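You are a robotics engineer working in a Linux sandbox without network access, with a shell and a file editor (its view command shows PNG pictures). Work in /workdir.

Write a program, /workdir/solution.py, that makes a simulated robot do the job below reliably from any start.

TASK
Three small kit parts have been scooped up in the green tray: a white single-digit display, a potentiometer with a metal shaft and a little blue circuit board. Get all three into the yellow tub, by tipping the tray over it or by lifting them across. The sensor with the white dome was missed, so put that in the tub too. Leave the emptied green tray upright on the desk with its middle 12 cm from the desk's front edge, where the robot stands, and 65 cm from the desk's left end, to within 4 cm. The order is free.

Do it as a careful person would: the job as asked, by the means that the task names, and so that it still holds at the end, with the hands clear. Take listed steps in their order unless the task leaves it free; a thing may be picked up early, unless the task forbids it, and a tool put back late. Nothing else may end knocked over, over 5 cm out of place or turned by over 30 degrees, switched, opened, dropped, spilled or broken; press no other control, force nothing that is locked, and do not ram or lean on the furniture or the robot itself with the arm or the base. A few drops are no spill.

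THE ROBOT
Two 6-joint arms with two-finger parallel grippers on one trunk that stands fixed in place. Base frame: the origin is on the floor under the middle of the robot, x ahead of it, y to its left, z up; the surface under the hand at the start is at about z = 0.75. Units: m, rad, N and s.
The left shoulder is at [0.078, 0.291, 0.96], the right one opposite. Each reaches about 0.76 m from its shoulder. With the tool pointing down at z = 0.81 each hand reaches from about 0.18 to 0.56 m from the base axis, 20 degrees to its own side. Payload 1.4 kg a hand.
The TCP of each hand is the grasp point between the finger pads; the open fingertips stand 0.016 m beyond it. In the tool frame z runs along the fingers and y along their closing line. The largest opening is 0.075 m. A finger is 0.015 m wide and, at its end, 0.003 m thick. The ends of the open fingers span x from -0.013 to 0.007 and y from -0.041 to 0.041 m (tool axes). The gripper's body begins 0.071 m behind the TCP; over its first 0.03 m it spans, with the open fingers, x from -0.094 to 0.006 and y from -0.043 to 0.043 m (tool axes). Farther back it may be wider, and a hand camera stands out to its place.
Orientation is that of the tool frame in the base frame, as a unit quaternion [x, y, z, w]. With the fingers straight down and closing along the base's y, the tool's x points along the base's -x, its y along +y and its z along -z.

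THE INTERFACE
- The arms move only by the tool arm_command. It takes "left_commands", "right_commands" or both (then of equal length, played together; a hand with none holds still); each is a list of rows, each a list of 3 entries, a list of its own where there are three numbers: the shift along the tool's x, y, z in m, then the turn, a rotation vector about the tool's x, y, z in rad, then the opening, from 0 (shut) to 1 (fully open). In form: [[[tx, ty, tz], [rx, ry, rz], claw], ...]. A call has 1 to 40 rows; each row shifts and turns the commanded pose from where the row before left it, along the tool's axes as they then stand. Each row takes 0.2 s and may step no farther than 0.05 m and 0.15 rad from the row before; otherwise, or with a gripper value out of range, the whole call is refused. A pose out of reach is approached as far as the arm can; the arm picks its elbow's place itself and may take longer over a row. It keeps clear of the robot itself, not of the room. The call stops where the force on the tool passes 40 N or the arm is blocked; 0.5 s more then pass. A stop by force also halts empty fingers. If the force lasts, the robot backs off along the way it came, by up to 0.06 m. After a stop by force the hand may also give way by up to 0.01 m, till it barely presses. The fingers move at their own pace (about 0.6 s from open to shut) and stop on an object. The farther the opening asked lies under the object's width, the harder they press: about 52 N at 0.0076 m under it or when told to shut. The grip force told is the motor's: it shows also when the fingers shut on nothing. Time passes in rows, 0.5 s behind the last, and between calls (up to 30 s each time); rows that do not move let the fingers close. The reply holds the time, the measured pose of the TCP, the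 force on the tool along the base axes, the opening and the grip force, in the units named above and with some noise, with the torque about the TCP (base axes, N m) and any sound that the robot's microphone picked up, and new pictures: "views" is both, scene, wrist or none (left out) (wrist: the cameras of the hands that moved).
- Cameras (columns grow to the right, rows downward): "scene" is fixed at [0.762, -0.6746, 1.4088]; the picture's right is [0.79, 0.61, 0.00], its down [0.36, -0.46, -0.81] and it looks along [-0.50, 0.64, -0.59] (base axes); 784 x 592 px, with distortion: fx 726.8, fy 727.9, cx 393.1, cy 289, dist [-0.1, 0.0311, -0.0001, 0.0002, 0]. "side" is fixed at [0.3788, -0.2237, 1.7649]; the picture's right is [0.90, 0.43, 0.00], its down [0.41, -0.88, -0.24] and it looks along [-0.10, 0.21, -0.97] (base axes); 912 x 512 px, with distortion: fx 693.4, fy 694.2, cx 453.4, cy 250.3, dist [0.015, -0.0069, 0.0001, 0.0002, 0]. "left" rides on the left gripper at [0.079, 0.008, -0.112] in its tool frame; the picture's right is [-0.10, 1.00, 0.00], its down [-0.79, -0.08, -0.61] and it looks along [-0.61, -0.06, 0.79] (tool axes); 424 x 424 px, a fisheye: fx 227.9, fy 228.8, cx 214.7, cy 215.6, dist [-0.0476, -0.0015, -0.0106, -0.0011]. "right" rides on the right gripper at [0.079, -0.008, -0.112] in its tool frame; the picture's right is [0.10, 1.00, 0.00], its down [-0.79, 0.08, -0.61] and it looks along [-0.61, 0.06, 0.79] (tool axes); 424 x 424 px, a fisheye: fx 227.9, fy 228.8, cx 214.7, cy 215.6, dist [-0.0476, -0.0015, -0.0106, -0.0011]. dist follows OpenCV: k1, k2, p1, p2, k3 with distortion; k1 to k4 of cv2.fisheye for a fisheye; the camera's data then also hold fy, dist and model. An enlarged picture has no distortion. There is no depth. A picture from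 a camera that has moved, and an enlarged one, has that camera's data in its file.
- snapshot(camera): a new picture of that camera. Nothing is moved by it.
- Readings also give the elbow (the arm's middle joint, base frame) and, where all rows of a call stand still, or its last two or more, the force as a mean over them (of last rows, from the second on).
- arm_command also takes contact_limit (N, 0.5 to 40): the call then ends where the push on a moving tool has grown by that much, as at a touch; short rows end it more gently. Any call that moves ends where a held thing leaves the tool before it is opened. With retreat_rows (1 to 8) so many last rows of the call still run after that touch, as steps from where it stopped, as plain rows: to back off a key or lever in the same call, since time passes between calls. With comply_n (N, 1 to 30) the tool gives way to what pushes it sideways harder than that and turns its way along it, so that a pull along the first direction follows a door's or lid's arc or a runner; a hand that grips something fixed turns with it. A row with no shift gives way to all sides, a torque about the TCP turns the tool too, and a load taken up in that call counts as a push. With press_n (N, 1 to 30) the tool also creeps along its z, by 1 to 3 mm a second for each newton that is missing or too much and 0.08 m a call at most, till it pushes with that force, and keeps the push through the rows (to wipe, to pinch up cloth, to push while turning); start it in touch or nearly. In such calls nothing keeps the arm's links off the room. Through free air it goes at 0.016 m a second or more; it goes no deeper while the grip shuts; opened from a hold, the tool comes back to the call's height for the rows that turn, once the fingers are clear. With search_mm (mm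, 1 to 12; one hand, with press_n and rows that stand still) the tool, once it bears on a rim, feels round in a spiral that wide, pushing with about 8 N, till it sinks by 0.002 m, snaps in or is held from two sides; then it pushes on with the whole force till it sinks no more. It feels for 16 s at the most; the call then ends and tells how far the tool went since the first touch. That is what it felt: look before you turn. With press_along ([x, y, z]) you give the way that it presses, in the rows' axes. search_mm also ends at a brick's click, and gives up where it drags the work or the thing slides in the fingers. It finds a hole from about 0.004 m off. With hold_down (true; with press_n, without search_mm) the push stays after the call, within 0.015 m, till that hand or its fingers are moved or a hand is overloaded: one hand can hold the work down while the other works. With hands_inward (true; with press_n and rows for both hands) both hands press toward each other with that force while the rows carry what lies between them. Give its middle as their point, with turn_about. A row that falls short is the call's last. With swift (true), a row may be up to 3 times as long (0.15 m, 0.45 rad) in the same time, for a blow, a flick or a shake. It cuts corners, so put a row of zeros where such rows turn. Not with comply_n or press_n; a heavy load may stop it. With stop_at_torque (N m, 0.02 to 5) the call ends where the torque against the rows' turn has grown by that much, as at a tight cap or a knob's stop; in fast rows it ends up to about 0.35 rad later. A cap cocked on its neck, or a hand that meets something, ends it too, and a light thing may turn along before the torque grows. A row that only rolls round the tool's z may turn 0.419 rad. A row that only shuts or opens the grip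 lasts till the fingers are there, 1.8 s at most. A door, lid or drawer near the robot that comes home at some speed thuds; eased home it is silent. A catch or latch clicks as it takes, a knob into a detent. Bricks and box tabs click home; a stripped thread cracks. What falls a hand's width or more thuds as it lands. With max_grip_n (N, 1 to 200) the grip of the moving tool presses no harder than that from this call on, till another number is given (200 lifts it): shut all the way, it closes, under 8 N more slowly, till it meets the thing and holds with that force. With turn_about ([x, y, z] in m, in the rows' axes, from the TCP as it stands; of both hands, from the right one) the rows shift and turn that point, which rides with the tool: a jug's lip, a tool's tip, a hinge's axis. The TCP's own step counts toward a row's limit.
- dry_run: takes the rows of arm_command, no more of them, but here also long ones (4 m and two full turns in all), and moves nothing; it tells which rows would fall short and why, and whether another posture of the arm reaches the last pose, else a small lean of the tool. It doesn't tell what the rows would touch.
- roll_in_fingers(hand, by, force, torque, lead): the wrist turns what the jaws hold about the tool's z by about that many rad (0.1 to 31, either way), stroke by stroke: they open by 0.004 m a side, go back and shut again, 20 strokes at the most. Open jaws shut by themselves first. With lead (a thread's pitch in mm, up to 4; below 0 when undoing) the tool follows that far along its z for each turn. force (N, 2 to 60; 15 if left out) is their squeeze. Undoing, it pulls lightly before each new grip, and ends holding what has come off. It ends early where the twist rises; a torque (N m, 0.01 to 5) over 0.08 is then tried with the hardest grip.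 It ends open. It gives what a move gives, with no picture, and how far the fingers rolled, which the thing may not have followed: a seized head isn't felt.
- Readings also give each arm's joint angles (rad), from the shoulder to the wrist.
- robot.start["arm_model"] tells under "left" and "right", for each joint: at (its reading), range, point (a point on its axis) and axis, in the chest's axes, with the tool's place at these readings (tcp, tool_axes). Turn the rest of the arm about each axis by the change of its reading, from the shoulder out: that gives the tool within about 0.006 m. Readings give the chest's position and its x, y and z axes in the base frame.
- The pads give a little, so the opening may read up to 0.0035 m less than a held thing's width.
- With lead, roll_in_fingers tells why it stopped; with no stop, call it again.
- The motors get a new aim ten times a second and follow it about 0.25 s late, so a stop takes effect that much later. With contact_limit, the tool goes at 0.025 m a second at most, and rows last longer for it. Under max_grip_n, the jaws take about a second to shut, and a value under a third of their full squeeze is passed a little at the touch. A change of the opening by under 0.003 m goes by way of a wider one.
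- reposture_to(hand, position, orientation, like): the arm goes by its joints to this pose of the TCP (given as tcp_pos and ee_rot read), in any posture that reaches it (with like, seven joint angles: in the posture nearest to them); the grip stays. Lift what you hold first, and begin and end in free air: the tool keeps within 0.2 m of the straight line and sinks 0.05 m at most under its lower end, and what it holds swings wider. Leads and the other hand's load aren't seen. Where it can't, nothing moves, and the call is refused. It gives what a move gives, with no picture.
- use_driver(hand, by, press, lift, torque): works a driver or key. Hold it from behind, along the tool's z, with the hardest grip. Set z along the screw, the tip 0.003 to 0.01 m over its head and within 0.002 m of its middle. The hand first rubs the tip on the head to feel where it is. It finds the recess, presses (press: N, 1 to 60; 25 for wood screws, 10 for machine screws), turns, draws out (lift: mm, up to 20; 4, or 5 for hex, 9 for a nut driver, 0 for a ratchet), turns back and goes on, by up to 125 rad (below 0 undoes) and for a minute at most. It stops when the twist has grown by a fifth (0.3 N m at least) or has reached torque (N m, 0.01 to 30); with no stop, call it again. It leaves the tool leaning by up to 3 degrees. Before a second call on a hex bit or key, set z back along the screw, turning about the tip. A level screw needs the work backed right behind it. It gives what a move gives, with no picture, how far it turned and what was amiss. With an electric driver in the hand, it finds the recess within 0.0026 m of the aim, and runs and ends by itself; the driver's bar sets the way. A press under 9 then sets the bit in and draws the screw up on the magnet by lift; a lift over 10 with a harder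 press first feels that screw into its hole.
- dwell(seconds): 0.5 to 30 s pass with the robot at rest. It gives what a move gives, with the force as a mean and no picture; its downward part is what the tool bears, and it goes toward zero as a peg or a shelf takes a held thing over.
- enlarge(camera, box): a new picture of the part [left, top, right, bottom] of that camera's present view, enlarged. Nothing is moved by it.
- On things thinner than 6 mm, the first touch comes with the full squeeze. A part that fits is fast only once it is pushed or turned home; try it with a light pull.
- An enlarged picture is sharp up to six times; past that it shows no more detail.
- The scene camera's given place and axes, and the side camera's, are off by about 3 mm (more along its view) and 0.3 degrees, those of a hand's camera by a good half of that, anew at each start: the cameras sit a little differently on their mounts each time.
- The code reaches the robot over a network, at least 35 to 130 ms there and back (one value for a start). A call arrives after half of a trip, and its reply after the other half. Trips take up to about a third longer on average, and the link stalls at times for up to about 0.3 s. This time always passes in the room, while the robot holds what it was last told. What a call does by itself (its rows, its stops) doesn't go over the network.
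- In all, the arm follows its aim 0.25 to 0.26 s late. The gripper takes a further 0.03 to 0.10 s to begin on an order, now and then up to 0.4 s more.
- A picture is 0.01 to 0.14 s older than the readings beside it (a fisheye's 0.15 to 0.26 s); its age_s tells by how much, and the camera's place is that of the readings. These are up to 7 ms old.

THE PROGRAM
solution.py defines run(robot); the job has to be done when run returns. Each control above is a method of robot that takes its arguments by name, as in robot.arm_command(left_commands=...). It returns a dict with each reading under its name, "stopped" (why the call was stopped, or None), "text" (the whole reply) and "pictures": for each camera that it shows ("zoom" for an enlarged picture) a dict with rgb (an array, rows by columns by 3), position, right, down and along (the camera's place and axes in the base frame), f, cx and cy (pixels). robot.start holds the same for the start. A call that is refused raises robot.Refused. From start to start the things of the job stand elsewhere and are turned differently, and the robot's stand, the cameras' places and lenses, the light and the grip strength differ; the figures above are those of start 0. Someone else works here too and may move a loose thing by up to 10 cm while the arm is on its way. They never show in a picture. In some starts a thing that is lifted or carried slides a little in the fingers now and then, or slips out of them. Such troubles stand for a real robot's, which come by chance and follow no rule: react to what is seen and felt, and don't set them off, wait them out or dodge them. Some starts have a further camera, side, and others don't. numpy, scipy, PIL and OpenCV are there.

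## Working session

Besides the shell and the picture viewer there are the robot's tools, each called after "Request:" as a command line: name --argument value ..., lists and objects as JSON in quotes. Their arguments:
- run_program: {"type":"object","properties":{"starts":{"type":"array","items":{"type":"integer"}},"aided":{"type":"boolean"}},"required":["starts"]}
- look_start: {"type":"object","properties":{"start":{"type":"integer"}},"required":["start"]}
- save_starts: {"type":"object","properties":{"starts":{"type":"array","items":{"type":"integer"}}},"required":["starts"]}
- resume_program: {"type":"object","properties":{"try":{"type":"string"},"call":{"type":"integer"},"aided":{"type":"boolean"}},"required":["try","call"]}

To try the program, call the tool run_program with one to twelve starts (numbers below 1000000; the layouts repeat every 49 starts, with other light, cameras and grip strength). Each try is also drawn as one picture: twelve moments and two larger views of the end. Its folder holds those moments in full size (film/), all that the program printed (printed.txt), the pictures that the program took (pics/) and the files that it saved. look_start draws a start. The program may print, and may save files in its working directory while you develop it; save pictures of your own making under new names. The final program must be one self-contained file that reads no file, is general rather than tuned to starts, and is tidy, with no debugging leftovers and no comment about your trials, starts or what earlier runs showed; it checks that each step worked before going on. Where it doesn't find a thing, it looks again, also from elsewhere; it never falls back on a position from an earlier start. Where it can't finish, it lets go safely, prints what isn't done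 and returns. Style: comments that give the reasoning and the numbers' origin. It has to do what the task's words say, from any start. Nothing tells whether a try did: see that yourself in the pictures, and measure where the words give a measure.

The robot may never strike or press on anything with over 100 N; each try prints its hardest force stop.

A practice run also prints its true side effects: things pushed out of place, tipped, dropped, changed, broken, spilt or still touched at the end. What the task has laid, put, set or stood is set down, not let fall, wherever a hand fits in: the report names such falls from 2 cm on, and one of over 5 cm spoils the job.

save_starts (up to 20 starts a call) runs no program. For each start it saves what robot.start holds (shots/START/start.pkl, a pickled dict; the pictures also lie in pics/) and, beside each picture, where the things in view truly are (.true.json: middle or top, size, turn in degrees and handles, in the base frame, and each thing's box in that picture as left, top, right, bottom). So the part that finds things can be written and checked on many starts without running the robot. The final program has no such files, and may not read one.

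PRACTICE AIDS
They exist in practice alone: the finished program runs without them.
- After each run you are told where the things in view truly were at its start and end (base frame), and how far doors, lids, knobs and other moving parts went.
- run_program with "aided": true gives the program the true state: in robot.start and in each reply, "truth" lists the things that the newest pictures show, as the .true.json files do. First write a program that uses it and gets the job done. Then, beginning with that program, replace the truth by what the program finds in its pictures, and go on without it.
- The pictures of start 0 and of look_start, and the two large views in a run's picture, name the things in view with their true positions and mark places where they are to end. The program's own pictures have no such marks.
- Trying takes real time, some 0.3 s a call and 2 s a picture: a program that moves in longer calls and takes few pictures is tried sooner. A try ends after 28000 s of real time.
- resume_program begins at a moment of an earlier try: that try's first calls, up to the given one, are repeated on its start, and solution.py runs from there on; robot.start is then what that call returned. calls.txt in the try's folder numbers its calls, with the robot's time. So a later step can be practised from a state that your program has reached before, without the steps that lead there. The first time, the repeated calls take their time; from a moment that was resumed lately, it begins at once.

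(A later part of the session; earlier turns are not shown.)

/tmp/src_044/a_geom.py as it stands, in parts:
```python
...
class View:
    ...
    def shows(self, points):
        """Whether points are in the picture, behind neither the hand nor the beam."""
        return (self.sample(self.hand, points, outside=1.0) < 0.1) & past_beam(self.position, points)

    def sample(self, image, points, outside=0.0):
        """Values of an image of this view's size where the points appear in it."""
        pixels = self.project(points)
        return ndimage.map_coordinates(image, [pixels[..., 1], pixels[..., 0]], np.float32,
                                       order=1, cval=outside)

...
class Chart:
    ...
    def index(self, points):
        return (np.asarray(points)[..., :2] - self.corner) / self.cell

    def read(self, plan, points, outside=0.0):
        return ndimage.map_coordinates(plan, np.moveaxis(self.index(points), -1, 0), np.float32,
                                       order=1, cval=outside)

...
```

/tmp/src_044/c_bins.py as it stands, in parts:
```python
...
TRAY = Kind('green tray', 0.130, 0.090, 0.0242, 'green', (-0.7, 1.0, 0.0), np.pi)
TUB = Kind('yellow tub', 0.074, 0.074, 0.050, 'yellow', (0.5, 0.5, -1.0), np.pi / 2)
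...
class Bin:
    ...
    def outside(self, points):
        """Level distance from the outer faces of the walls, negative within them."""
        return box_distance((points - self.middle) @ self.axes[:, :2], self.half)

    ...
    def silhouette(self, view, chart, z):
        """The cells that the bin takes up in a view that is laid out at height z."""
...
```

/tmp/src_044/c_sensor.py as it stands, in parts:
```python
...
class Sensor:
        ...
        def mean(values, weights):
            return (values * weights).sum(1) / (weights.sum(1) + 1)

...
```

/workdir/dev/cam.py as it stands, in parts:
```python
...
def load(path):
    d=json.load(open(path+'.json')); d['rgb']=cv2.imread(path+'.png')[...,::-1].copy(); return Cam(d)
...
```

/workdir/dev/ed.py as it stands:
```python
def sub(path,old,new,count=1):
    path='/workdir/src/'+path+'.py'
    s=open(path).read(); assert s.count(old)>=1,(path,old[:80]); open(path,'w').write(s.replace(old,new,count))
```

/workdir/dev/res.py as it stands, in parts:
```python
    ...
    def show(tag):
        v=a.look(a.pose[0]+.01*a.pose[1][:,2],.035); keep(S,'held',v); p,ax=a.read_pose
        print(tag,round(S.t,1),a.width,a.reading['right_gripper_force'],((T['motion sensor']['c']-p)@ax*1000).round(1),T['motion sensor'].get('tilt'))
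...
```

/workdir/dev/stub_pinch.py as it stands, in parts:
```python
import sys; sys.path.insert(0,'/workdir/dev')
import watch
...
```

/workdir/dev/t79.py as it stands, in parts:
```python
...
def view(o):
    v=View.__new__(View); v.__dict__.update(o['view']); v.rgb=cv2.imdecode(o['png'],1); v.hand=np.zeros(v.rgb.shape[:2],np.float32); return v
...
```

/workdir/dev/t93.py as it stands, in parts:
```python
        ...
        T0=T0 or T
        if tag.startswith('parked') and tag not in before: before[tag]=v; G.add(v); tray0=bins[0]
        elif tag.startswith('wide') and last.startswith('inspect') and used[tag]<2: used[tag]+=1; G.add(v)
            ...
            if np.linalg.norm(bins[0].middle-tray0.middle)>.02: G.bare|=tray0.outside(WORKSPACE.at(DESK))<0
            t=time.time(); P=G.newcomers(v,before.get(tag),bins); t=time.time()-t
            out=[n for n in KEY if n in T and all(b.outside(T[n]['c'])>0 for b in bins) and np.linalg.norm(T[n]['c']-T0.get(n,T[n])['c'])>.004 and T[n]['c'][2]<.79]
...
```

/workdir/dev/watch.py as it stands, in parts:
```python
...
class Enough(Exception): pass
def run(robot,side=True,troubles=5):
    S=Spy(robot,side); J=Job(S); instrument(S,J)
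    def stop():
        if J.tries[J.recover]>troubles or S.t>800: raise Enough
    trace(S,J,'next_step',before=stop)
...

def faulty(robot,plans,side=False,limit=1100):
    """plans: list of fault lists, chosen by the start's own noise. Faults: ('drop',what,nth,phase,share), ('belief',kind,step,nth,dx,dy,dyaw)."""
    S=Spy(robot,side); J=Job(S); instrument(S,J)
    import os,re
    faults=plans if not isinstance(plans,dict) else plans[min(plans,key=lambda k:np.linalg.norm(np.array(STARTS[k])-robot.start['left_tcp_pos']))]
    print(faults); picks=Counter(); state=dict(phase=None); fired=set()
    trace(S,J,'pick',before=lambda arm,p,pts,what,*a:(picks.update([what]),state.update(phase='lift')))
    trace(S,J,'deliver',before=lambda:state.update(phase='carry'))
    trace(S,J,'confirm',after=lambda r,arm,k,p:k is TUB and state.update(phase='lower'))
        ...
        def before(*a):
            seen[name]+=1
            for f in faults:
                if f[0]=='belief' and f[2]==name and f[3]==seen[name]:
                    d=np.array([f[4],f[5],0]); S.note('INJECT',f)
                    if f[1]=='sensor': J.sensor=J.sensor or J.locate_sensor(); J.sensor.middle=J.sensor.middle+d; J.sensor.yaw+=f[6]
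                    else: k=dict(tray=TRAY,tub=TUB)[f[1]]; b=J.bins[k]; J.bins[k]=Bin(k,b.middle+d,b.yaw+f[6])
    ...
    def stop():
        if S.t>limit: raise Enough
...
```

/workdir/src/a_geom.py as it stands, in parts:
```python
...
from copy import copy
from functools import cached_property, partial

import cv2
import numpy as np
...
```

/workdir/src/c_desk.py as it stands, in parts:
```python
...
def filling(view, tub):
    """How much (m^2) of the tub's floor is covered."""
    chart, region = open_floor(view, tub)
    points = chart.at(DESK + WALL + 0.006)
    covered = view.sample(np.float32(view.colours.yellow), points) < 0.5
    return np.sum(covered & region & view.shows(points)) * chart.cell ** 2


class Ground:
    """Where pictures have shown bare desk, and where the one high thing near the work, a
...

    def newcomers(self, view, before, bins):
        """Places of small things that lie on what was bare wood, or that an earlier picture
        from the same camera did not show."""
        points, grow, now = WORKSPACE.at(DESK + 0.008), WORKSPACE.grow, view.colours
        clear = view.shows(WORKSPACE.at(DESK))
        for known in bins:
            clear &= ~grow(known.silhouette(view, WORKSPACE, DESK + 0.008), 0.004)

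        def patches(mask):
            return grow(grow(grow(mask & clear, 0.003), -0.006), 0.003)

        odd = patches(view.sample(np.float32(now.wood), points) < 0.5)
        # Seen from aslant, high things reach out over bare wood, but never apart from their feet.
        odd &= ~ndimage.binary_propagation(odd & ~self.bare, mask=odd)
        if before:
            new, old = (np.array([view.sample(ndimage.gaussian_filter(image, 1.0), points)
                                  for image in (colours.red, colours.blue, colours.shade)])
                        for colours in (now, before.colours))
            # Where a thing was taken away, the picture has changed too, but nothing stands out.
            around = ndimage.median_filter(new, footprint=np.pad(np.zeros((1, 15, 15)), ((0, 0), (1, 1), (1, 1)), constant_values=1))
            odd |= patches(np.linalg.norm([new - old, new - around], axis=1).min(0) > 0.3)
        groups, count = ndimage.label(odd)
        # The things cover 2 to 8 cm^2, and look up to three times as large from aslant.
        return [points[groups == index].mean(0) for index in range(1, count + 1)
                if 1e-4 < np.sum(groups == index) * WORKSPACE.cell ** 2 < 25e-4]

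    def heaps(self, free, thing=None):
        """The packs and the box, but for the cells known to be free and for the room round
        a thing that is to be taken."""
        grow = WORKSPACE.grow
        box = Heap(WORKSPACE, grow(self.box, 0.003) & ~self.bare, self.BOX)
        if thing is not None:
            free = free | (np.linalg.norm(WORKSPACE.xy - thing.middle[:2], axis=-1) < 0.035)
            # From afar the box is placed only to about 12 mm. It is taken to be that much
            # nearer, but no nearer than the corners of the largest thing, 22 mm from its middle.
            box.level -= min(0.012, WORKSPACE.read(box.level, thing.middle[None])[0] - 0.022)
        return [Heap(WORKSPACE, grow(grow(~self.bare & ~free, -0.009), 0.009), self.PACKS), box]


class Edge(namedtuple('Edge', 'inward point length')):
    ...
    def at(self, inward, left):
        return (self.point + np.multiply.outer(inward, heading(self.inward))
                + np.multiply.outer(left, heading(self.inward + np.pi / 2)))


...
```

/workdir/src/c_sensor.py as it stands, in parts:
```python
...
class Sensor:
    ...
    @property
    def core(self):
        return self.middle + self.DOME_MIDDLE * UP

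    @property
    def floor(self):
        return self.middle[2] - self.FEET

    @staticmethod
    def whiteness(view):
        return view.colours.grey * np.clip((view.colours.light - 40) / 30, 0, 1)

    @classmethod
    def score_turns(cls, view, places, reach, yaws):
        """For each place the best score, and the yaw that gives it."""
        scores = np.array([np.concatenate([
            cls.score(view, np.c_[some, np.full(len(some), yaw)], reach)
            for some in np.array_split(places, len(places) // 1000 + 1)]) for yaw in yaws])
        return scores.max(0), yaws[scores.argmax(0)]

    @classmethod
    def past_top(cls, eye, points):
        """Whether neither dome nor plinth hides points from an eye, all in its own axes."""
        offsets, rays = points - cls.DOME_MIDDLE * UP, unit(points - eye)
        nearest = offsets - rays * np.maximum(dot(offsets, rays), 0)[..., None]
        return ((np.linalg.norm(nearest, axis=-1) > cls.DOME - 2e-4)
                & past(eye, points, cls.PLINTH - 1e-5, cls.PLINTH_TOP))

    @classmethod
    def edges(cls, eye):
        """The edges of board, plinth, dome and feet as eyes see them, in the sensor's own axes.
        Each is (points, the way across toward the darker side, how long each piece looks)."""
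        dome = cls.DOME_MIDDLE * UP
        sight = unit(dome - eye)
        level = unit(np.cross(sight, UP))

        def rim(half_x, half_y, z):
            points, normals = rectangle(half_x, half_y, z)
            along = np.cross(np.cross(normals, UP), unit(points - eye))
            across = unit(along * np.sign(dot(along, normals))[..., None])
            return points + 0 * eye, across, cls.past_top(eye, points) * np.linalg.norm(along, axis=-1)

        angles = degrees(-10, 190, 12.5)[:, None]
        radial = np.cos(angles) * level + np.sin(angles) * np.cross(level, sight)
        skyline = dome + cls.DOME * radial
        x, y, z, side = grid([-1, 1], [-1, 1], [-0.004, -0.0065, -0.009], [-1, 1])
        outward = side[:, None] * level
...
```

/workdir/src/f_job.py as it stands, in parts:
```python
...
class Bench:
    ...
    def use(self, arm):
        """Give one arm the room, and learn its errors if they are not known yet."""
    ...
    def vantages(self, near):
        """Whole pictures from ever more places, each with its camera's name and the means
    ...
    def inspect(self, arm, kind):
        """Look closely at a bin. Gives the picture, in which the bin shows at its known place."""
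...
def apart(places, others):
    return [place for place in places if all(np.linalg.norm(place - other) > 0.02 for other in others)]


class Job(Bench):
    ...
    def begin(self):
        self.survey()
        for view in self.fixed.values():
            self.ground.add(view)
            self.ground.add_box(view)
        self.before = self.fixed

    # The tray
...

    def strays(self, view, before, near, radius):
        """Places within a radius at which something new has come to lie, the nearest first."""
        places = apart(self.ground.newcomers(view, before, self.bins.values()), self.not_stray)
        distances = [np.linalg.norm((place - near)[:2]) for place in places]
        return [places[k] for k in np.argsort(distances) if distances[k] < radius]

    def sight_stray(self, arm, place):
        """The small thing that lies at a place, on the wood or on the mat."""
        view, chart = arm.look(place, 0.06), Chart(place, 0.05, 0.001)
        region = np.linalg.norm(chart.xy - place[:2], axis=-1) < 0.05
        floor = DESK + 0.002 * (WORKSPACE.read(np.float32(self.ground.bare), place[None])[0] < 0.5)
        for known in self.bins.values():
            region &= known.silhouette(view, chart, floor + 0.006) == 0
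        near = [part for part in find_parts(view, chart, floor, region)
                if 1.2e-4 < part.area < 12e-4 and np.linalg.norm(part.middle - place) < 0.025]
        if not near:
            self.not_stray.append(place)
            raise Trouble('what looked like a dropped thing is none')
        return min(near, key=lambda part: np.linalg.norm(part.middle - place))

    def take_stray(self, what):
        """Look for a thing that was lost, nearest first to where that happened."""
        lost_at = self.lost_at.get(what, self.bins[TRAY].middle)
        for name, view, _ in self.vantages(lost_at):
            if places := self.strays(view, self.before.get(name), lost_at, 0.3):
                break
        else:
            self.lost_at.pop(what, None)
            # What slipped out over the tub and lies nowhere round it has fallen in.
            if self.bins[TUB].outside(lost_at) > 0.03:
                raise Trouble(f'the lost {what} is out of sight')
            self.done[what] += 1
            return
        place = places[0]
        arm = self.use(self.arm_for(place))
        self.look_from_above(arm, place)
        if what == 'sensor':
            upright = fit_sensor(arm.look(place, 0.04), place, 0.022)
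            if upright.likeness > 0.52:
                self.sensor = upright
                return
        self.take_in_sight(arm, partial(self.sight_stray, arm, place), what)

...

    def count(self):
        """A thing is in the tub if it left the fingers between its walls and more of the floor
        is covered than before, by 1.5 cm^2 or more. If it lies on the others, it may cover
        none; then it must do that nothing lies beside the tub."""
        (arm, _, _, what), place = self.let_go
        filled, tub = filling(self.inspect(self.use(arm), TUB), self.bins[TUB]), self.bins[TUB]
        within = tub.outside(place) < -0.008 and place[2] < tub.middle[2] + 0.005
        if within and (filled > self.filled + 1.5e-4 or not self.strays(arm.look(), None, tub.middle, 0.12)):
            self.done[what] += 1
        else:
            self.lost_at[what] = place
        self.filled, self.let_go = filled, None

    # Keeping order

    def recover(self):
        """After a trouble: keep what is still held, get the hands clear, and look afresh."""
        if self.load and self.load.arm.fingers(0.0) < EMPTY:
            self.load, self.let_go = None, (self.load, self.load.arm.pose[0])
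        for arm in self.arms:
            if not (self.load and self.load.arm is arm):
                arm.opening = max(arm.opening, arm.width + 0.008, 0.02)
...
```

View /tmp/a.png

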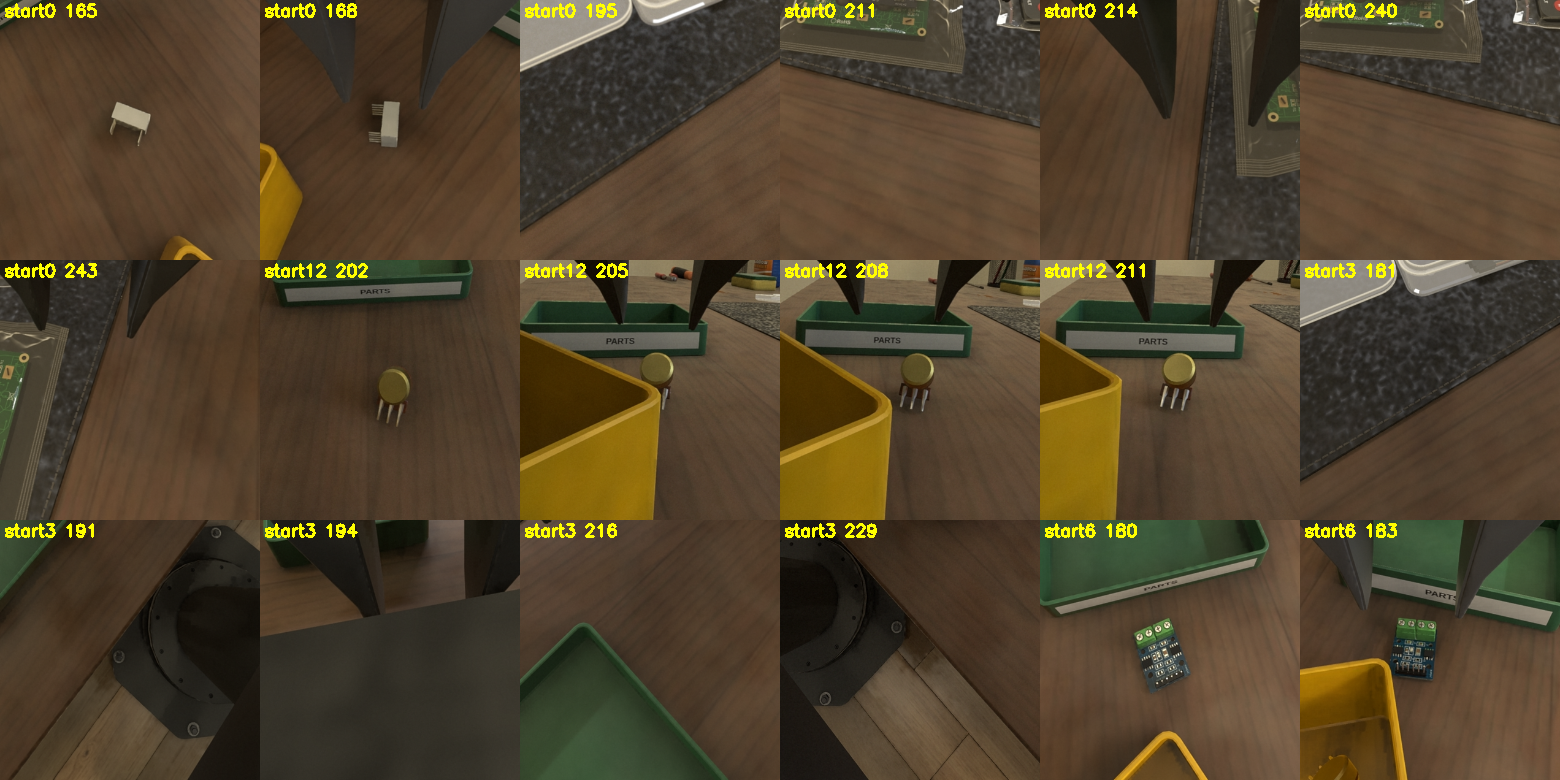

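```bash
cd /workdir; cat > /tmp/e.py <<'EOF'
import sys; sys.path.insert(0,'/workdir/dev')
from ed import sub
s=open('/workdir/src/c_desk.py').read()
a=s.index("    def newcomers(self"); b=s.index("    def heaps(self")
s=s[:a]+'''    @staticmethod
    def lay_out(view, bins):
        """A picture's colours as plans of the desk, and the cells that no bin hides."""
        clear, colours = view.shows(WORKSPACE.at(DESK)), view.colours
        for known in bins:
            clear &= ~WORKSPACE.grow(known.silhouette(view, WORKSPACE, DESK + 0.008), 0.004)
        return np.array([view.sample(ndimage.gaussian_filter(image, 1.0), WORKSPACE.at(DESK + 0.008))
                         for image in (colours.red, colours.blue, colours.shade)]), clear

    def newcomers(self, view, bins, before=None):
        """Places of small things that lie on what was bare wood, or that an earlier picture
        from the same camera, laid out in `before`, did not show."""
        points, grow = WORKSPACE.at(DESK + 0.008), WORKSPACE.grow
        new, clear = self.lay_out(view, bins)

        def patches(mask):
            return grow(grow(grow(mask & clear, 0.003), -0.006), 0.003)

        odd = patches(view.sample(np.float32(view.colours.wood), points) < 0.5)
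        # Seen from aslant, high things reach out over bare wood, but never apart from their feet.
        odd &= ~ndimage.binary_propagation(odd & ~self.bare, mask=odd)
        if before:
            # Where a thing was taken away the picture has changed too, but nothing stands out.
            around = ndimage.median_filter(new, footprint=[np.pad(np.zeros((15, 15)), 1, constant_values=1)])
            odd |= patches(before[1] & (np.linalg.norm([new - before[0], new - around], axis=1).min(0) > 0.3))
        groups, count = ndimage.label(odd)
        # The things cover 2 to 8 cm^2, and look up to three times as large from aslant.
        return [points[groups == index].mean(0) for index in range(1, count + 1)
                if 1e-4 < np.sum(groups == index) * WORKSPACE.cell ** 2 < 25e-4]

'''+s[b:]
open('/workdir/src/c_desk.py','w').write(s)
sub('f_job',"        self.before = self.fixed\n","        self.before = {name: Ground.lay_out(view, self.bins.values()) for name, view in self.fixed.items()}\n")
s=open('/workdir/src/f_job.py').read()
a=s.index("    def strays(self"); b=s.index("    def sight_stray(self")
s=s[:a]+s[b:]
open('/workdir/src/f_job.py','w').write(s)
sub('f_job','''        for name, view, _ in self.vantages(lost_at):
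            if places := self.strays(view, self.before.get(name), lost_at, 0.3):
                break
''','''        for name, view, _ in islice(self.vantages(lost_at), len(self.cameras) + 3):
            places = apart(self.ground.newcomers(view, self.bins.values(), self.before.get(name)), self.not_stray)
            place = min(places, key=lambda place: np.linalg.norm(place - lost_at), default=None)
            # A thing tumbles a few centimetres, and a person may have moved it by ten.
            if places and np.linalg.norm((place - lost_at)[:2]) < 0.15:
                break
''')
sub('f_job',"        place = places[0]\n","")
s=open('/workdir/src/f_job.py').read()
a=s.index("    def count(self"); b=s.index("    # Keeping order")
s=s[:a]+'''    def count(self):
        """A thing is in the tub if it left the fingers between its walls, or if it slipped out
        over it and more of the floor is covered now; a thing covers up to 7 cm^2."""
        (arm, _, _, what), place = self.let_go
        filled, tub = filling(self.inspect(self.use(arm), TUB), self.bins[TUB]), self.bins[TUB]
        if tub.outside(place) < -0.008 and (place[2] < tub.middle[2] + 0.005 or filled > self.filled + 3e-4):
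            self.done[what] += 1
        else:
            self.lost_at[what] = place
        self.filled, self.let_go = filled, None

'''+s[b:]
open('/workdir/src/f_job.py','w').write(s)
sub('a_geom',"from functools import cached_property, partial\n","from functools import cached_property, partial\nfrom itertools import islice\n")
t=open('/workdir/dev/t93.py').read()
t=t.replace("before[tag]=v;","before[tag]=G.lay_out(v,bins);").replace("G.newcomers(v,before.get(tag),bins)","G.newcomers(v,bins,before.get(tag))")
open('/workdir/dev/t93.py','w').write(t)
w=open('/workdir/dev/watch.py').read()
w=w.replace("def faulty(robot,plans,side=False,limit=1100):","def faulty(robot,plans,side=False,limit=1100,skip=False):").replace("    def stop():\n        if S.t>limit","    if skip: J.begin(); J.goal=J.bins[TRAY].middle; J.parts=[]; J.done['part']=3\n    def stop():\n        if S.t>limit")
open('/workdir/dev/watch.py','w').write(w)
EOF
python /tmp/e.py; cd dev; python t93.py '045_start[03]' | grep -v "out \[\] found \[\] false \[\[0.54, 0.42\], \[0.56, 0.67\]\]" | cut -c1-150 | tail -22
cat > ../solution.py <<'EOF'
import sys; sys.path.insert(0,'/workdir/dev')
import watch
P={8:[('drop','sensor',1,'carry',.85)],
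   11:[('drop','sensor',1,'carry',.65)],
   23:[('drop','sensor',1,'carry',.45)],
   25:[('drop','sensor',1,'lift',.95)],
   }
def run(robot): watch.faulty(robot,P,skip=True,limit=600)
EOF
```

```text
045_start0 43 parked scene out [] found [] false [[0.09, 0.69], [0.54, 0.42], [0.56, 0.67]]
045_start0 77 wide left out ['single'] found [] false []
045_start0 82 parked scene out ['single'] found ['single'] false [[0.54, 0.42], [0.56, 0.67]]
045_start0 110 wide left out ['single'] found ['single'] false []
045_start0 142 parked scene out ['single'] found ['single'] false [[0.1, 0.68], [0.54, 0.42], [0.56, 0.67]]
045_start0 145 parked scene out ['single'] found ['single'] false [[0.54, 0.42], [0.56, 0.67]]
045_start0 162 parked scene out ['single'] found ['single'] false [[0.54, 0.42], [0.56, 0.67]]
045_start0 237 wide right out [] found [] false [[0.49, 0.59]]
045_start0 279 wide right out ['motion'] found [] false [[0.49, 0.59]]
045_start0 284 parked scene out ['motion'] found ['motion'] false [[0.54, 0.42], [0.56, 0.67]]
045_start0 318 parked scene out [] found [] false [[0.54, 0.42], [0.56, 0.67], [0.61, -0.1], [0.63, -0.21], [0.64, -0.12]]
045_start3 110 wide left out [] found [] false [[0.2, -0.05]]
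045_start3 188 parked scene out [] found [] false [[0.2, 0.09]]
045_start3 209 wide right out [] found [] false [[0.2, 0.31]]
045_start3 212 wide right out [] found [] false [[0.2, 0.22], [0.23, 0.27], [0.25, 0.31], [0.27, 0.33], [0.3, 0.39]]
045_start3 226 wide right out [] found [] false [[0.2, -0.18]]
045_start3 244 wide left out [] found [] false [[0.85, 0.41]]
045_start3 303 wide right out ['motion'] found [] false []
045_start3 308 parked scene out ['motion'] found ['motion'] false [[0.66, -0.11], [0.69, -0.11], [0.75, -0.1]]
045_start3 318 parked scene out ['motion'] found ['motion'] false [[0.66, -0.11], [0.69, -0.11], [0.74, -0.09], [0.76, -0.12]]
045_start3 325 parked scene out ['motion'] found ['motion'] false [[0.2, 0.1], [0.66, -0.11], [0.7, -0.11], [0.74, -0.09], [0.76, -0.12]]
045_start3 361 parked scene out [] found [] false [[0.66, -0.11], [0.69, -0.11], [0.74, -0.09], [0.76, -0.13]]
```

Request:
run_program --starts '[8,11,23,25]' --aided true

```text
start 8: the program ran to its end; ended at 241 s after 121 calls; force stops 0; side effects: none; picture: runs/046_start8/film.png
truly, at the start (base frame, m): motion sensor middle [0.719, -0.007, 0.764], turned -34.0 degrees; spent cell tub top [0.374, 0.068, 0.752], turned 136.0 degrees; motor driver board middle [0.537, 0.2, 0.76], turned -90.0 degrees; single-digit display middle [0.475, 0.197, 0.759], turned -90.0 degrees; potentiometer middle [0.506, 0.205, 0.762], turned -90.0 degrees; parts tray middle [0.493, 0.21, 0.763], turned 0.0 degrees; desk middle [0.75, -0.1, 0.375], turned -90.0 degrees; spent cell tub middle [0.374, 0.068, 0.775], turned 136.0 degrees; potentiometer shaft middle [0.518, 0.2, 0.762], turned to 0.0 degrees (shut 0.0, open 300.0); fan rig switch middle [0.599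, -0.57, 0.779], slid to 0.0 (shut 0.0, open 0.008); fresh alkaline cell middle [0.657, -0.39, 0.761], turned -90.0 degrees; sleeved remote control middle [0.62, -0.244, 0.756], turned -168.0 degrees; jumper wire middle [0.634, 0.071, 0.755], turned 0.0 degrees; jumper wire middle [0.638, 0.074, 0.755], turned 0.0 degrees; fresh alkaline cell middle [0.674, -0.39, 0.761], turned -90.0 degrees; fan rig shaft middle [0.638, -0.624, 0.821], turned to 0.0 degrees (shut 0.0, open 360.0)
truly, at the end (base frame, m): motion sensor middle [0.409, 0.014, 0.761], turned 169.0 degrees; spent cell tub top [0.373, 0.068, 0.752], turned 136.0 degrees; motor driver board middle [0.537, 0.2, 0.76], turned -90.0 degrees; single-digit display middle [0.361, 0.08, 0.758], turned -133.0 degrees; potentiometer middle [0.506, 0.205, 0.762], turned -91.0 degrees; parts tray middle [0.493, 0.211, 0.763], turned 0.0 degrees; desk middle [0.75, -0.1, 0.375], turned -90.0 degrees; fan rig switch middle [0.599, -0.57, 0.779], slid to 0.0 (shut 0.0, open 0.008); speed knob middle [0.595, -0.656, 0.782], turned to 0.0 degrees (shut 0.0, open 270.0)
truly, parts that move: potentiometer shaft turns from 0 (shut) to 300 (open) degrees: 0 at the start, 0 to 0 on the way, 0 at the end; fan rig switch slides from 0 (shut) to 8 (open) mm: 0 at the start, 0 to 0 on the way, 0 at the end; fan rig shaft turns from 0 (shut) to 360 (open) degrees: 0 at the start, 0 to 0 on the way, 0 at the end; speed knob turns from 0 (shut) to 270 (open) degrees: 0 at the start, 0 to 0 on the way, 0 at the end; kit box lid turns from 0 (shut) to 186 (open) degrees: 186 at the start, 186 to 186 on the way, 186 at the end; contact spring slides from 0 (shut) to 8 (open) mm: -0 at the start, -0 to -0 on the way, -0 at the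 end; left kit box clip turns from 0 (shut) to 80 (open) degrees: 80 at the start, 80 to 80 on the way, 80 at the end
[('drop', 'sensor', 1, 'carry', 0.85)]
Trouble in deliver: injected drop
Trouble in take_sensor: the sensor is not where it seemed to be
Done 238

start 11: the program ran to its end; ended at 208 s after 116 calls; force stops 0; side effects: none; picture: runs/046_start11/film.png
truly, at the start (base frame, m): motion sensor middle [0.719, -0.007, 0.764], turned -34.0 degrees; spent cell tub top [0.439, 0.088, 0.752], turned -102.0 degrees; motor driver board middle [0.537, 0.2, 0.76], turned -90.0 degrees; single-digit display middle [0.475, 0.197, 0.759], turned -90.0 degrees; potentiometer middle [0.506, 0.205, 0.762], turned -90.0 degrees; parts tray middle [0.493, 0.21, 0.763], turned 0.0 degrees; desk middle [0.75, -0.1, 0.375], turned -90.0 degrees; spent cell tub middle [0.439, 0.088, 0.775], turned -102.0 degrees; remote right key middle [0.615, -0.27, 0.759], slid to -0.0 (shut 0.0, open 0.0); remote three key middle [0.611, -0.252, 0.759], slid to -0.0 (shut 0.0, open 0.0); remote six key middle [0.609, -0.242, 0.759], slid to -0.0 (shut 0.0, open 0.0); remote nine key middle [0.606, -0.232, 0.759], slid to -0.0 (shut 0.0, open 0.0); remote up key middle [0.629, -0.278, 0.759], slid to -0.0 (shut 0.0, open 0.0); remote hash key middle [0.604, -0.223, 0.759], slid to -0.0 (shut 0.0, open 0.0); remote ok key middle [0.626, -0.268, 0.759], slid to -0.0 (shut 0.0, open 0.0); remote down key middle [0.624, -0.259, 0.759], slid to -0.0 (shut 0.0, open 0.0)
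truly, at the end (base frame, m): motion sensor middle [0.723, 0.003, 0.763], turned 87.0 degrees; spent cell tub top [0.439, 0.088, 0.752], turned -102.0 degrees; motor driver board middle [0.537, 0.199, 0.76], turned -90.0 degrees; single-digit display middle [0.428, 0.09, 0.758], turned -99.0 degrees; potentiometer middle [0.506, 0.204, 0.762], turned -90.0 degrees; parts tray middle [0.492, 0.209, 0.763], turned 0.0 degrees; desk middle [0.75, -0.1, 0.375], turned -90.0 degrees
truly, parts that move: remote right key slides from 0 (shut) to 0 (open) mm: -0 at the start, -0 to -0 on the way, -0 at the end; remote three key slides from 0 (shut) to 0 (open) mm: -0 at the start, -0 to -0 on the way, -0 at the end; remote six key slides from 0 (shut) to 0 (open) mm: -0 at the start, -0 to -0 on the way, -0 at the end; remote nine key slides from 0 (shut) to 0 (open) mm: -0 at the start, -0 to -0 on the way, -0 at the end; remote up key slides from 0 (shut) to 0 (open) mm: -0 at the start, -0 to -0 on the way, -0 at the end; remote hash key slides from 0 (shut) to 0 (open) mm: -0 at the start, -0 to -0 on the way, -0 at the end; remote ok key slides from 0 (shut) to 0 (open) mm: -0 at the start, -0 to -0 on the way, -0 at the end; remote down key slides from 0 (shut) to 0 (open) mm: -0 at the start, -0 to -0 on the way, -0 at the end
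[('drop', 'sensor', 1, 'carry', 0.65)]
Trouble in deliver: the right arm was stopped: stopped in row 4 (right hand): the held thing left the tool; the commanded pose is now the measured one
Trouble in take_sensor: the sensor is not where it seemed to be
Done 206

start 23: the program ran to its end; ended at 234 s after 124 calls; force stops 0; side effects: none; picture: runs/046_start23/film.png
truly, at the start (base frame, m): motion sensor middle [0.719, -0.007, 0.764], turned -34.0 degrees; spent cell tub top [0.344, 0.012, 0.752], turned -16.0 degrees; motor driver board middle [0.537, 0.2, 0.76], turned -90.0 degrees; single-digit display middle [0.475, 0.197, 0.759], turned -90.0 degrees; potentiometer middle [0.506, 0.205, 0.762], turned -90.0 degrees; parts tray middle [0.493, 0.21, 0.763], turned 0.0 degrees; desk middle [0.75, -0.1, 0.375], turned -90.0 degrees; potentiometer shaft middle [0.518, 0.2, 0.762], turned to 0.0 degrees (shut 0.0, open 300.0); spent cell tub middle [0.344, 0.012, 0.775], turned -16.0 degrees; fan rig switch middle [0.599, -0.57, 0.779], slid to 0.0 (shut 0.0, open 0.008); remote right key middle [0.615, -0.27, 0.759], slid to -0.0 (shut 0.0, open 0.0); remote six key middle [0.609, -0.242, 0.759], slid to -0.0 (shut 0.0, open 0.0); jumper wire middle [0.634, 0.071, 0.755], turned 0.0 degrees; remote nine key middle [0.606, -0.232, 0.759], slid to -0.0 (shut 0.0, open 0.0); jumper wire middle [0.638, 0.074, 0.755], turned 0.0 degrees; remote ok key middle [0.626, -0.268, 0.759], slid to -0.0 (shut 0.0, open 0.0)
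truly, at the end (base frame, m): motion sensor middle [0.562, -0.017, 0.763], turned 106.0 degrees; spent cell tub top [0.344, 0.012, 0.752], turned -16.0 degrees; motor driver board middle [0.537, 0.199, 0.76], turned -89.0 degrees; single-digit display middle [0.328, 0.017, 0.758], turned -110.0 degrees; potentiometer middle [0.506, 0.203, 0.762], turned -89.0 degrees; parts tray middle [0.492, 0.208, 0.763], turned 1.0 degrees; desk middle [0.75, -0.1, 0.375], turned -90.0 degrees; fan rig switch middle [0.599, -0.57, 0.779], slid to 0.0 (shut 0.0, open 0.008); speed knob middle [0.595, -0.656, 0.782], turned to 0.0 degrees (shut 0.0, open 270.0)
truly, parts that move: potentiometer shaft turns from 0 (shut) to 300 (open) degrees: 0 at the start, 0 to 0 on the way, 0 at the end; fan rig switch slides from 0 (shut) to 8 (open) mm: 0 at the start, 0 to 0 on the way, 0 at the end; remote right key slides from 0 (shut) to 0 (open) mm: -0 at the start, -0 to -0 on the way, -0 at the end; remote six key slides from 0 (shut) to 0 (open) mm: -0 at the start, -0 to -0 on the way, -0 at the end; remote nine key slides from 0 (shut) to 0 (open) mm: -0 at the start, -0 to -0 on the way, -0 at the end; remote ok key slides from 0 (shut) to 0 (open) mm: -0 at the start, -0 to -0 on the way, -0 at the end; remote hash key slides from 0 (shut) to 0 (open) mm: -0 at the start, -0 to -0 on the way, -0 at the end; remote down key slides from 0 (shut) to 0 (open) mm: -0 at the start, -0 to -0 on the way, -0 at the end
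[('drop', 'sensor', 1, 'carry', 0.45)]
Trouble in deliver: the right arm was stopped: stopped in row 11 (right hand): the held thing left the tool; the commanded pose is now the measured one
Trouble in take_sensor: the sensor is not where it seemed to be
Done 232

start 25: the program ran to its end; ended at 196 s after 111 calls; force stops 0; side effects: none; picture: runs/046_start25/film.png
truly, at the start (base frame, m): motion sensor middle [0.719, -0.007, 0.764], turned -34.0 degrees; spent cell tub top [0.453, -0.044, 0.752], turned -51.0 degrees; motor driver board middle [0.537, 0.2, 0.76], turned -90.0 degrees; single-digit display middle [0.475, 0.197, 0.759], turned -90.0 degrees; potentiometer middle [0.506, 0.205, 0.762], turned -90.0 degrees; parts tray middle [0.493, 0.21, 0.763], turned 0.0 degrees; desk middle [0.75, -0.1, 0.375], turned -90.0 degrees; potentiometer shaft middle [0.518, 0.2, 0.762], turned to 0.0 degrees (shut 0.0, open 300.0); spent cell tub middle [0.453, -0.044, 0.775], turned -51.0 degrees; fan rig switch middle [0.599, -0.57, 0.779], slid to 0.0 (shut 0.0, open 0.008); fresh alkaline cell middle [0.657, -0.39, 0.761], turned -90.0 degrees; sleeved remote control middle [0.62, -0.244, 0.756], turned -168.0 degrees; left kit box clip middle [0.657, 0.361, 0.766], turned to 80.0 degrees (shut 0.0, open 80.0); jumper wire middle [0.634, 0.071, 0.755], turned 0.0 degrees; jumper wire middle [0.638, 0.074, 0.755], turned 0.0 degrees; fresh alkaline cell middle [0.674, -0.39, 0.761], turned -90.0 degrees
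truly, at the end (base frame, m): motion sensor middle [0.459, -0.049, 0.764], turned -165.0 degrees; spent cell tub top [0.453, -0.044, 0.752], turned -51.0 degrees; motor driver board middle [0.537, 0.2, 0.76], turned -90.0 degrees; single-digit display middle [0.475, 0.197, 0.759], turned -90.0 degrees; potentiometer middle [0.506, 0.205, 0.762], turned -90.0 degrees; parts tray middle [0.493, 0.21, 0.763], turned 0.0 degrees; desk middle [0.75, -0.1, 0.375], turned -90.0 degrees; fan rig switch middle [0.599, -0.57, 0.779], slid to 0.0 (shut 0.0, open 0.008); speed knob middle [0.595, -0.656, 0.782], turned to 0.0 degrees (shut 0.0, open 270.0)
truly, parts that move: potentiometer shaft turns from 0 (shut) to 300 (open) degrees: 0 at the start, 0 to 0 on the way, 0 at the end; fan rig switch slides from 0 (shut) to 8 (open) mm: 0 at the start, 0 to 0 on the way, 0 at the end; left kit box clip turns from 0 (shut) to 80 (open) degrees: 80 at the start, 80 to 80 on the way, 80 at the end; speed knob turns from 0 (shut) to 270 (open) degrees: 0 at the start, 0 to 0 on the way, 0 at the end; kit box lid turns from 0 (shut) to 186 (open) degrees: 186 at the start, 186 to 186 on the way, 186 at the end; contact spring slides from 0 (shut) to 8 (open) mm: -0 at the start, -0 to -0 on the way, -0 at the end
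[('drop', 'sensor', 1, 'lift', 0.95)]
Trouble in take_sensor: injected drop
Done 194
```

```bash
cd /workdir; for r in 8 11 23 25; do echo "=== $r"; grep -B9 -A6 -m1 "fingers 0.0 0.02" runs/046_start$r/notes.txt | cut -c1-170; done; grep -h "fingers 0.0 0.02[3-9]" -B4 runs/044_start*/notes.txt | grep -A4 "approach right.* t 5" | cut -c1-150
```

```text
=== 8
 74.1 #36   fit_sensor [ 0.7136 -0.009   0.7621] 0.8
 74.1 #36   sharp ('0.52', array([ 3.4,  1.8, -2.4]), np.float64(1.5))
 74.1 #36 sight 0.52 [ 0.7146 -0.0082  0.7604] 145.0
 80.5 #39   fit_sensor [ 0.7146 -0.0082  0.7604] 0.65
 80.5 #39   sharp ('0.45', array([-0.9, -1.3,  0.6]), np.float64(-0.4))
 80.5 #39 sight 0.45 [ 0.7154 -0.0097  0.7614] 145.0
 88.6 #44 approach right 0.8  27.5 y  16 t 58 r -29 o 36.7 err [-0.3 -0.5 -0.6] bend 0.37
 89.8 #46   sharp ('0.35', array([ 1.4,  1.6, -0.8]), np.float64(-1.4))
 89.8 #46   tracked ('0.35', array([-0.9,  3.1, -0.9]), np.float64(-1.4))
 95.9 #50   fingers 0.0 0.0256
 97.3 #51    MOVED motion sensor [ 0.719 -0.007  0.764] -> [ 0.711 -0.012  0.784] -34.0 0
 99.4 #52 == deliver
104.4 #53    MOVED motion sensor [ 0.71  -0.013  0.834] -> [0.42  0.061 0.847] -54.0 39
104.4 #53 INJECT ('drop', 'sensor', 1, 'carry', 0.85) [0.4144 0.0633 0.8581]
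106.0 #54    MOVED motion sensor [0.42  0.061 0.847] -> [0.409 0.014 0.761] 169.0 150
106.0 #54   fingers 0.0406 0.0408
=== 11
 57.2 #32   sharp ('0.57', array([ 3.7,  1.9, -2.8]), np.float64(1.6))
 57.2 #32 sight 0.57 [ 0.7267 -0.0077  0.7607] 145.0
 63.6 #35   fit_sensor [ 0.7267 -0.0077  0.7607] 0.67
 63.6 #35   sharp ('0.48', array([-0.5, -0.7,  0.5]), np.float64(-0.5))
 63.6 #35 sight 0.48 [ 0.7286 -0.0095  0.7616] 145.0
 70.8 #39    MOVED motion sensor [ 0.719 -0.007  0.764] -> [ 0.722 -0.008  0.764] -35.0 0
 71.9 #40 approach right 0.9  24.5 y  14 t 58 r -30 o 36.7 err [ 0.6 -0.6  0.3] bend 0.35
 73.0 #42   sharp ('0.46', array([2. , 2.8, 0. ]), np.float64(0.5))
 73.0 #42   tracked ('0.46', array([1.3, 3.3, 0.2]), np.float64(0.5))
 77.9 #45   fingers 0.0 0.026
 79.3 #46    MOVED motion sensor [ 0.724 -0.009  0.764] -> [ 0.713 -0.013  0.778] -35.0 1
 81.4 #47 == deliver
 83.6 #48    MOVED motion sensor [ 0.714 -0.012  0.834] -> [0.723 0.003 0.763] 87.0 160
 83.6 #48    TEXT stopped in row 4 (right hand): the held thing left the tool; the commanded pose is now the measured one ['stopped in row 4 (right hand): the held thing 
 83.6 #48 TROUBLE deliver the right arm was stopped: stopped in row 4 (right hand): the held thing left the tool; the commanded pose is now the measured one
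 83.6 #48 == recover
=== 23
 82.7 #43   sharp ('0.55', array([ 2.5,  1.5, -1.4]), np.float64(1.9))
 82.7 #43 sight 0.55 [ 0.7227 -0.0067  0.7619] 146.0
 88.7 #46   fit_sensor [ 0.7227 -0.0067  0.7619] 0.61
 88.7 #46   sharp ('0.47', array([-2.5, -2. ,  1.5]), np.float64(-0.2))
 88.7 #46 sight 0.47 [ 0.7236 -0.0099  0.7618] 146.0
 98.4 #53 approach right 0.9  24.3 y  17 t 58 r -27 o 36.3 err [ 0.2  0.9 -0.1] bend 0.35
 99.5 #55   sharp ('0.46', array([1.6, 2.5, 0. ]), np.float64(0.4))
 99.5 #55   tracked ('0.46', array([1. , 2.9, 0.1]), np.float64(0.4))
105.3 #59    MOVED motion sensor [ 0.721 -0.008  0.764] -> [ 0.726 -0.008  0.765] -38.0 7
105.3 #59   fingers 0.0 0.0217
106.7 #60    MOVED motion sensor [ 0.726 -0.008  0.765] -> [ 0.713 -0.014  0.779] -37.0 7
108.7 #61 == deliver
112.2 #62    MOVED motion sensor [ 0.714 -0.015  0.832] -> [ 0.562 -0.017  0.763] 106.0 138
112.2 #62    TEXT stopped in row 11 (right hand): the held thing left the tool; the commanded pose is now the measured one ['stopped in row 11 (right hand): the held thin
112.2 #62 TROUBLE deliver the right arm was stopped: stopped in row 11 (right hand): the held thing left the tool; the commanded pose is now the measured one
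112.2 #62 == recover
=== 25
 84.7 #47   fit_sensor [ 0.7197 -0.005   0.7621] 0.81
 84.7 #47   sharp ('0.60', array([ 4.2,  2.5, -3.3]), np.float64(2.2))
 84.7 #47 sight 0.6 [ 0.7175 -0.0051  0.7622] 146.0
 90.7 #50   fit_sensor [ 0.7175 -0.0051  0.7622] 0.65
 90.7 #50   sharp ('0.51', array([-1.3, -1.8,  0.9]), np.float64(-0.3))
 90.7 #50 sight 0.51 [ 0.7174 -0.0068  0.7621] 145.0
 98.6 #55 approach right 0.7  20.0 y  18 t 57 r -24 o 35.9 err [ 0.6 -0.3  0.2] bend 0.37
 99.7 #57   sharp ('0.40', array([ 2.2,  3.6, -0.2]), np.float64(0.7))
 99.7 #57   tracked ('0.40', array([ 0.5,  4.8, -0.4]), np.float64(0.7))
105.6 #61   fingers 0.0 0.0218
107.0 #62    MOVED motion sensor [ 0.72  -0.006  0.765] -> [ 0.716 -0.01   0.788] -36.0 8
108.8 #63    MOVED motion sensor [ 0.716 -0.01   0.788] -> [ 0.719 -0.009  0.835] -36.0 9
108.8 #63 INJECT ('drop', 'sensor', 1, 'lift', 0.95) [ 0.7108 -0.0095  0.8478]
110.6 #64    MOVED motion sensor [ 0.719 -0.009  0.835] -> [ 0.722 -0.019  0.764] -1.0 0
110.6 #64   fingers 0.0368 0.0369
114.0 #65   fingers 0.0 0.0
308.2 #176 approach right 3.6  18.5 y  17 t 56 r -25 o 39.1 err [-2.1  2.7 -0.7] bend 0.36
309.4 #178   sharp ('0.37', array([ 2.4,  3.9, -0.3]), np.float64(0.9))
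309.4 #178   tracked ('0.37', array([ 0.4,  5.3, -0.4]), np.float64(0.9))
315.8 #182   fingers 0.0 0.0244
--
--
302.2 #174 approach right 2.8   3.4 y  34 t 50 r  -1 o 38.0 err [-1.8  0.3 -2.2] bend 0.58
303.3 #176   sharp ('0.40', array([ 0.9,  1.6, -0. ]), np.float64(-0.8))
303.3 #176   tracked ('0.40', array([-2. ,  3.4, -0.3]), np.float64(-0.8))
309.4 #180    MOVED motion sensor [ 0.669 -0.058  0.764] -> [ 0.666 -0.055  0.764] -35.0 1
309.4 #180   fingers 0.0 0.0246
--
279.7 #153 approach right 1.0   5.0 y  29 t 51 r  -8 o 37.9 err [-0.7  0.8  0. ] bend 0.57
280.7 #155   sharp ('0.40', array([ 1.1,  2.2, -0.1]), np.float64(0.5))
280.7 #155   tracked ('0.40', array([-1.5,  3.9, -0.1]), np.float64(0.5))
285.8 #158   fingers 0.0 0.0248
--
--
325.8 #170 approach right 0.4   3.4 y  42 t 50 r   0 o 38.0 err [ 0.2 -0.3  0.2] bend 1.93
326.8 #172   sharp ('0.41', array([ 1.2,  0.2, -0. ]), np.float64(-0.7))
326.8 #172   tracked ('0.41', array([ 0.5,  2.2, -1. ]), np.float64(-0.7))
333.0 #176   fingers 0.0 0.0244
--
--
280.4 #156 approach right 1.0  14.8 y  23 t 55 r -20 o 38.4 err [0.2 0.7 0.7] bend 0.35
281.5 #158   sharp ('0.43', array([ 1.3,  2.4, -0. ]), np.float64(0.8))
281.5 #158   tracked ('0.43', array([-1.2,  4. , -0. ]), np.float64(0.8))
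287.2 #162   fingers 0.0 0.0256
--
```

```bash
cd /workdir; cat dev/notes.txt | head -30; python - <<'EOF'
import pickle,glob,re
for f in sorted(glob.glob('/workdir/runs/0[2-4]*/calls.pkl')):
    C=pickle.load(open(f,'rb')); notes=open(f.replace('calls.pkl','notes.txt')).read()
    ap={int(m[1]):m[2] for m in re.finditer(r'#(\d+) approach right .*?(y +-?\d+ t \d+ r +-?\d+)',notes)}
    for i,(n,name,kw,r) in enumerate(C):
        if kw.get('max_grip_n')==20 and 'right_commands' in kw and r['right_width']>.015:
            k=max([a for a in ap if a<n],default=None)
            if k is None or int(ap[k].split()[3])<45: continue
            t0=r['time']; row=[]
            for m,nm,kw2,r2 in C[i:i+22]:
                if 'right_width' not in r2: continue
                if nm=='arm_command' and 'right_commands' in kw2 and kw2['right_commands'][0][2]>0: break
                row.append('%.1f'%(r2['right_width']*1000))
                if r2.get('stopped'): row.append('SLIP@%.1f'%(r2['time']-t0)); break
            print(f.split('/')[-2],ap[k],' '.join(row))
EOF
```

```text
025_start3 y  38 t 47 r   0 24.2 24.2 24.2 24.2 24.2 24.2 24.2 24.2 24.2 24.2 24.2 24.0
027_start11 y  16 t 56 r -24 24.8 24.8 24.8 24.8
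027_start26 y  21 t 51 r  -4 23.1 23.1 0.0 SLIP@4.4
028_start1003 y  14 t 57 r -25 21.4 21.2 21.2 21.2 21.2 21.2 21.2 21.2 21.2 20.9 20.7 20.9 20.7 20.7
028_start987 y  31 t 51 r -13 25.1 25.1 25.0 25.0 25.0 25.0 24.5 24.5 24.5 24.5 24.5
028_start988 y  16 t 57 r -24 26.0 26.0 26.0 26.0 14.3 SLIP@7.4
031_start1003 y  14 t 57 r -26 25.9 25.9 25.9 25.9 25.9 25.9 25.9 25.9 25.9 25.9 25.9
031_start1003 y  14 t 57 r -27 25.9 25.9 25.9 25.9 25.9 25.9 25.9 25.9 25.9 25.9 25.9 25.9 25.9
031_start987 y  32 t 52 r -11 24.6 24.3 24.2 24.2 24.2 24.2 24.2 24.2 24.2 24.2 24.2 24.2 24.2
031_start987 y  29 t 52 r -10 24.3 24.3 24.5 24.5 24.5 24.5 24.5 24.5 24.5 24.5 24.5 24.5 24.5
031_start988 y  15 t 58 r -27 24.5 24.5 24.5 24.5 24.5 24.5 10.5 SLIP@12.0
035_start1025 y  31 t 55 r -22 25.2 25.0 25.0 24.5 24.5 24.5 24.5 24.5 24.5 24.5 24.5 24.5 24.5
035_start104 y  42 t 50 r   0 24.1 24.1 24.1 24.1 24.1 24.1 24.1
035_start112 y  35 t 50 r   1 24.1 24.1 24.1 24.1 24.1 24.1 24.1 24.1 24.1 24.1 24.1
042_start1003 y  15 t 57 r -29 26.1 26.1 26.1 26.1 26.1 26.1 26.1 26.1 26.1 26.1
042_start1005 y  17 t 57 r -25 24.7 24.7 24.7 24.7 24.7 24.7 24.6 24.6 24.6 24.6
042_start1005 y  16 t 57 r -27 26.1 26.1 26.1 26.1 26.1 26.1 26.1 26.1 26.1 26.1
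042_start1006 y  26 t 56 r -22 24.8 24.8 24.8 24.8 24.1 24.1 24.1 24.1 24.1 24.1
042_start1006 y  26 t 57 r -23 25.4 24.8 24.8 24.8 24.8 24.8 9.6 SLIP@13.6
042_start988 y  15 t 59 r -30 26.0 27.0 26.0 26.0 26.0 26.0 26.0 26.0 26.0 26.0
042_start988 y  13 t 58 r -29 25.7 25.7 25.7 25.7 25.7 25.7 25.7 25.7 25.7 25.7
042_start991 y  15 t 58 r -29 26.0 26.0 26.0 26.0 26.0 26.0 26.0 26.0 26.0 26.0
042_start991 y  15 t 59 r -31 25.0 25.0 25.0 25.0 25.0 25.0 25.0 25.0 25.0 25.0
043_start1003 y  14 t 57 r -29 25.9 25.9 25.9 25.9 25.9 25.9 25.9 25.9 25.9 25.9
043_start1003 y  15 t 57 r -28 23.6 11.0 SLIP@1.4
043_start1006 y  26 t 56 r -21 23.1 20.5 20.5 20.5 20.5 20.5 20.5 20.5 20.5 20.5
043_start1006 y  25 t 56 r -23 24.4 23.4 23.4 23.4 23.4 23.4 11.6 SLIP@12.1
043_start1025 y  26 t 54 r -14 25.2 25.2 25.2 25.2 24.0 24.0 22.8 22.8 22.8 22.8
043_start987 y  33 t 52 r -12 24.3 24.3 24.3 24.3 24.3 24.3 24.3 24.3 24.3 24.3
043_start987 y  36 t 53 r -15 24.3 24.3 24.3 24.3 24.3 24.3 24.3 24.3 24.3 24.3
043_start988 y  15 t 59 r -30 26.0 26.0 26.0 26.0 26.0 26.0 26.0 26.0 26.0 26.0
043_start991 y  15 t 58 r -29 21.3 21.3 21.3 21.3 21.3 21.3 21.3 21.3 21.3 21.3
043_start991 y  13 t 58 r -27 25.7 25.7 25.7 25.7 10.0 SLIP@8.3
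044_start1005 y  17 t 56 r -25 24.4 24.4 24.4 24.4 24.4 24.4 24.4 24.4 24.4 24.4 24.4 24.4
044_start205 y  34 t 50 r  -1 24.6 24.6 24.6 24.6 24.6 24.6 24.6 24.6 24.6
044_start209 y  29 t 51 r  -8 24.8 24.8 24.5 24.8 24.8 24.8 24.8 24.8
044_start213 y  32 t 49 r  -0 24.2 24.2 24.2 24.2 24.2 24.2 24.2
044_start214 y  42 t 50 r   0 24.4 24.4 24.4 24.4 24.4 24.4 24.4 24.4
044_start216 y  12 t 47 r   0 24.2 24.2 24.2 23.5 23.5 23.5 23.5 23.5 23.5 23.5
044_start222 y  23 t 55 r -20 25.6 25.6 25.6 25.6 25.6 25.6 25.6
044_start227 y   6 t 49 r   0 24.2 24.2 24.2 24.2 24.2 24.2 24.2 24.2
045_start12 y  -3 t 47 r   0 16.5 16.4 16.4 16.2 16.2 16.2 16.2 16.2
045_start3 y  38 t 49 r  -1 24.4 24.4 24.4 24.4
046_start11 y  14 t 58 r -30 26.0 26.0 26.0 10.3 SLIP@5.7
046_start23 y  17 t 58 r -27 21.7 21.7 21.6 9.7 SLIP@6.9
046_start25 y  18 t 57 r -24 21.8 21.8 21.8
046_start25 y  -9 t 55 r  27 26.3 26.3 26.3 26.3 26.3 26.3 26.3 26.3 26.3 26.3 26.3 26.3 26.3
046_start8 y  16 t 58 r -29 25.6 25.6 25.6 25.6
```

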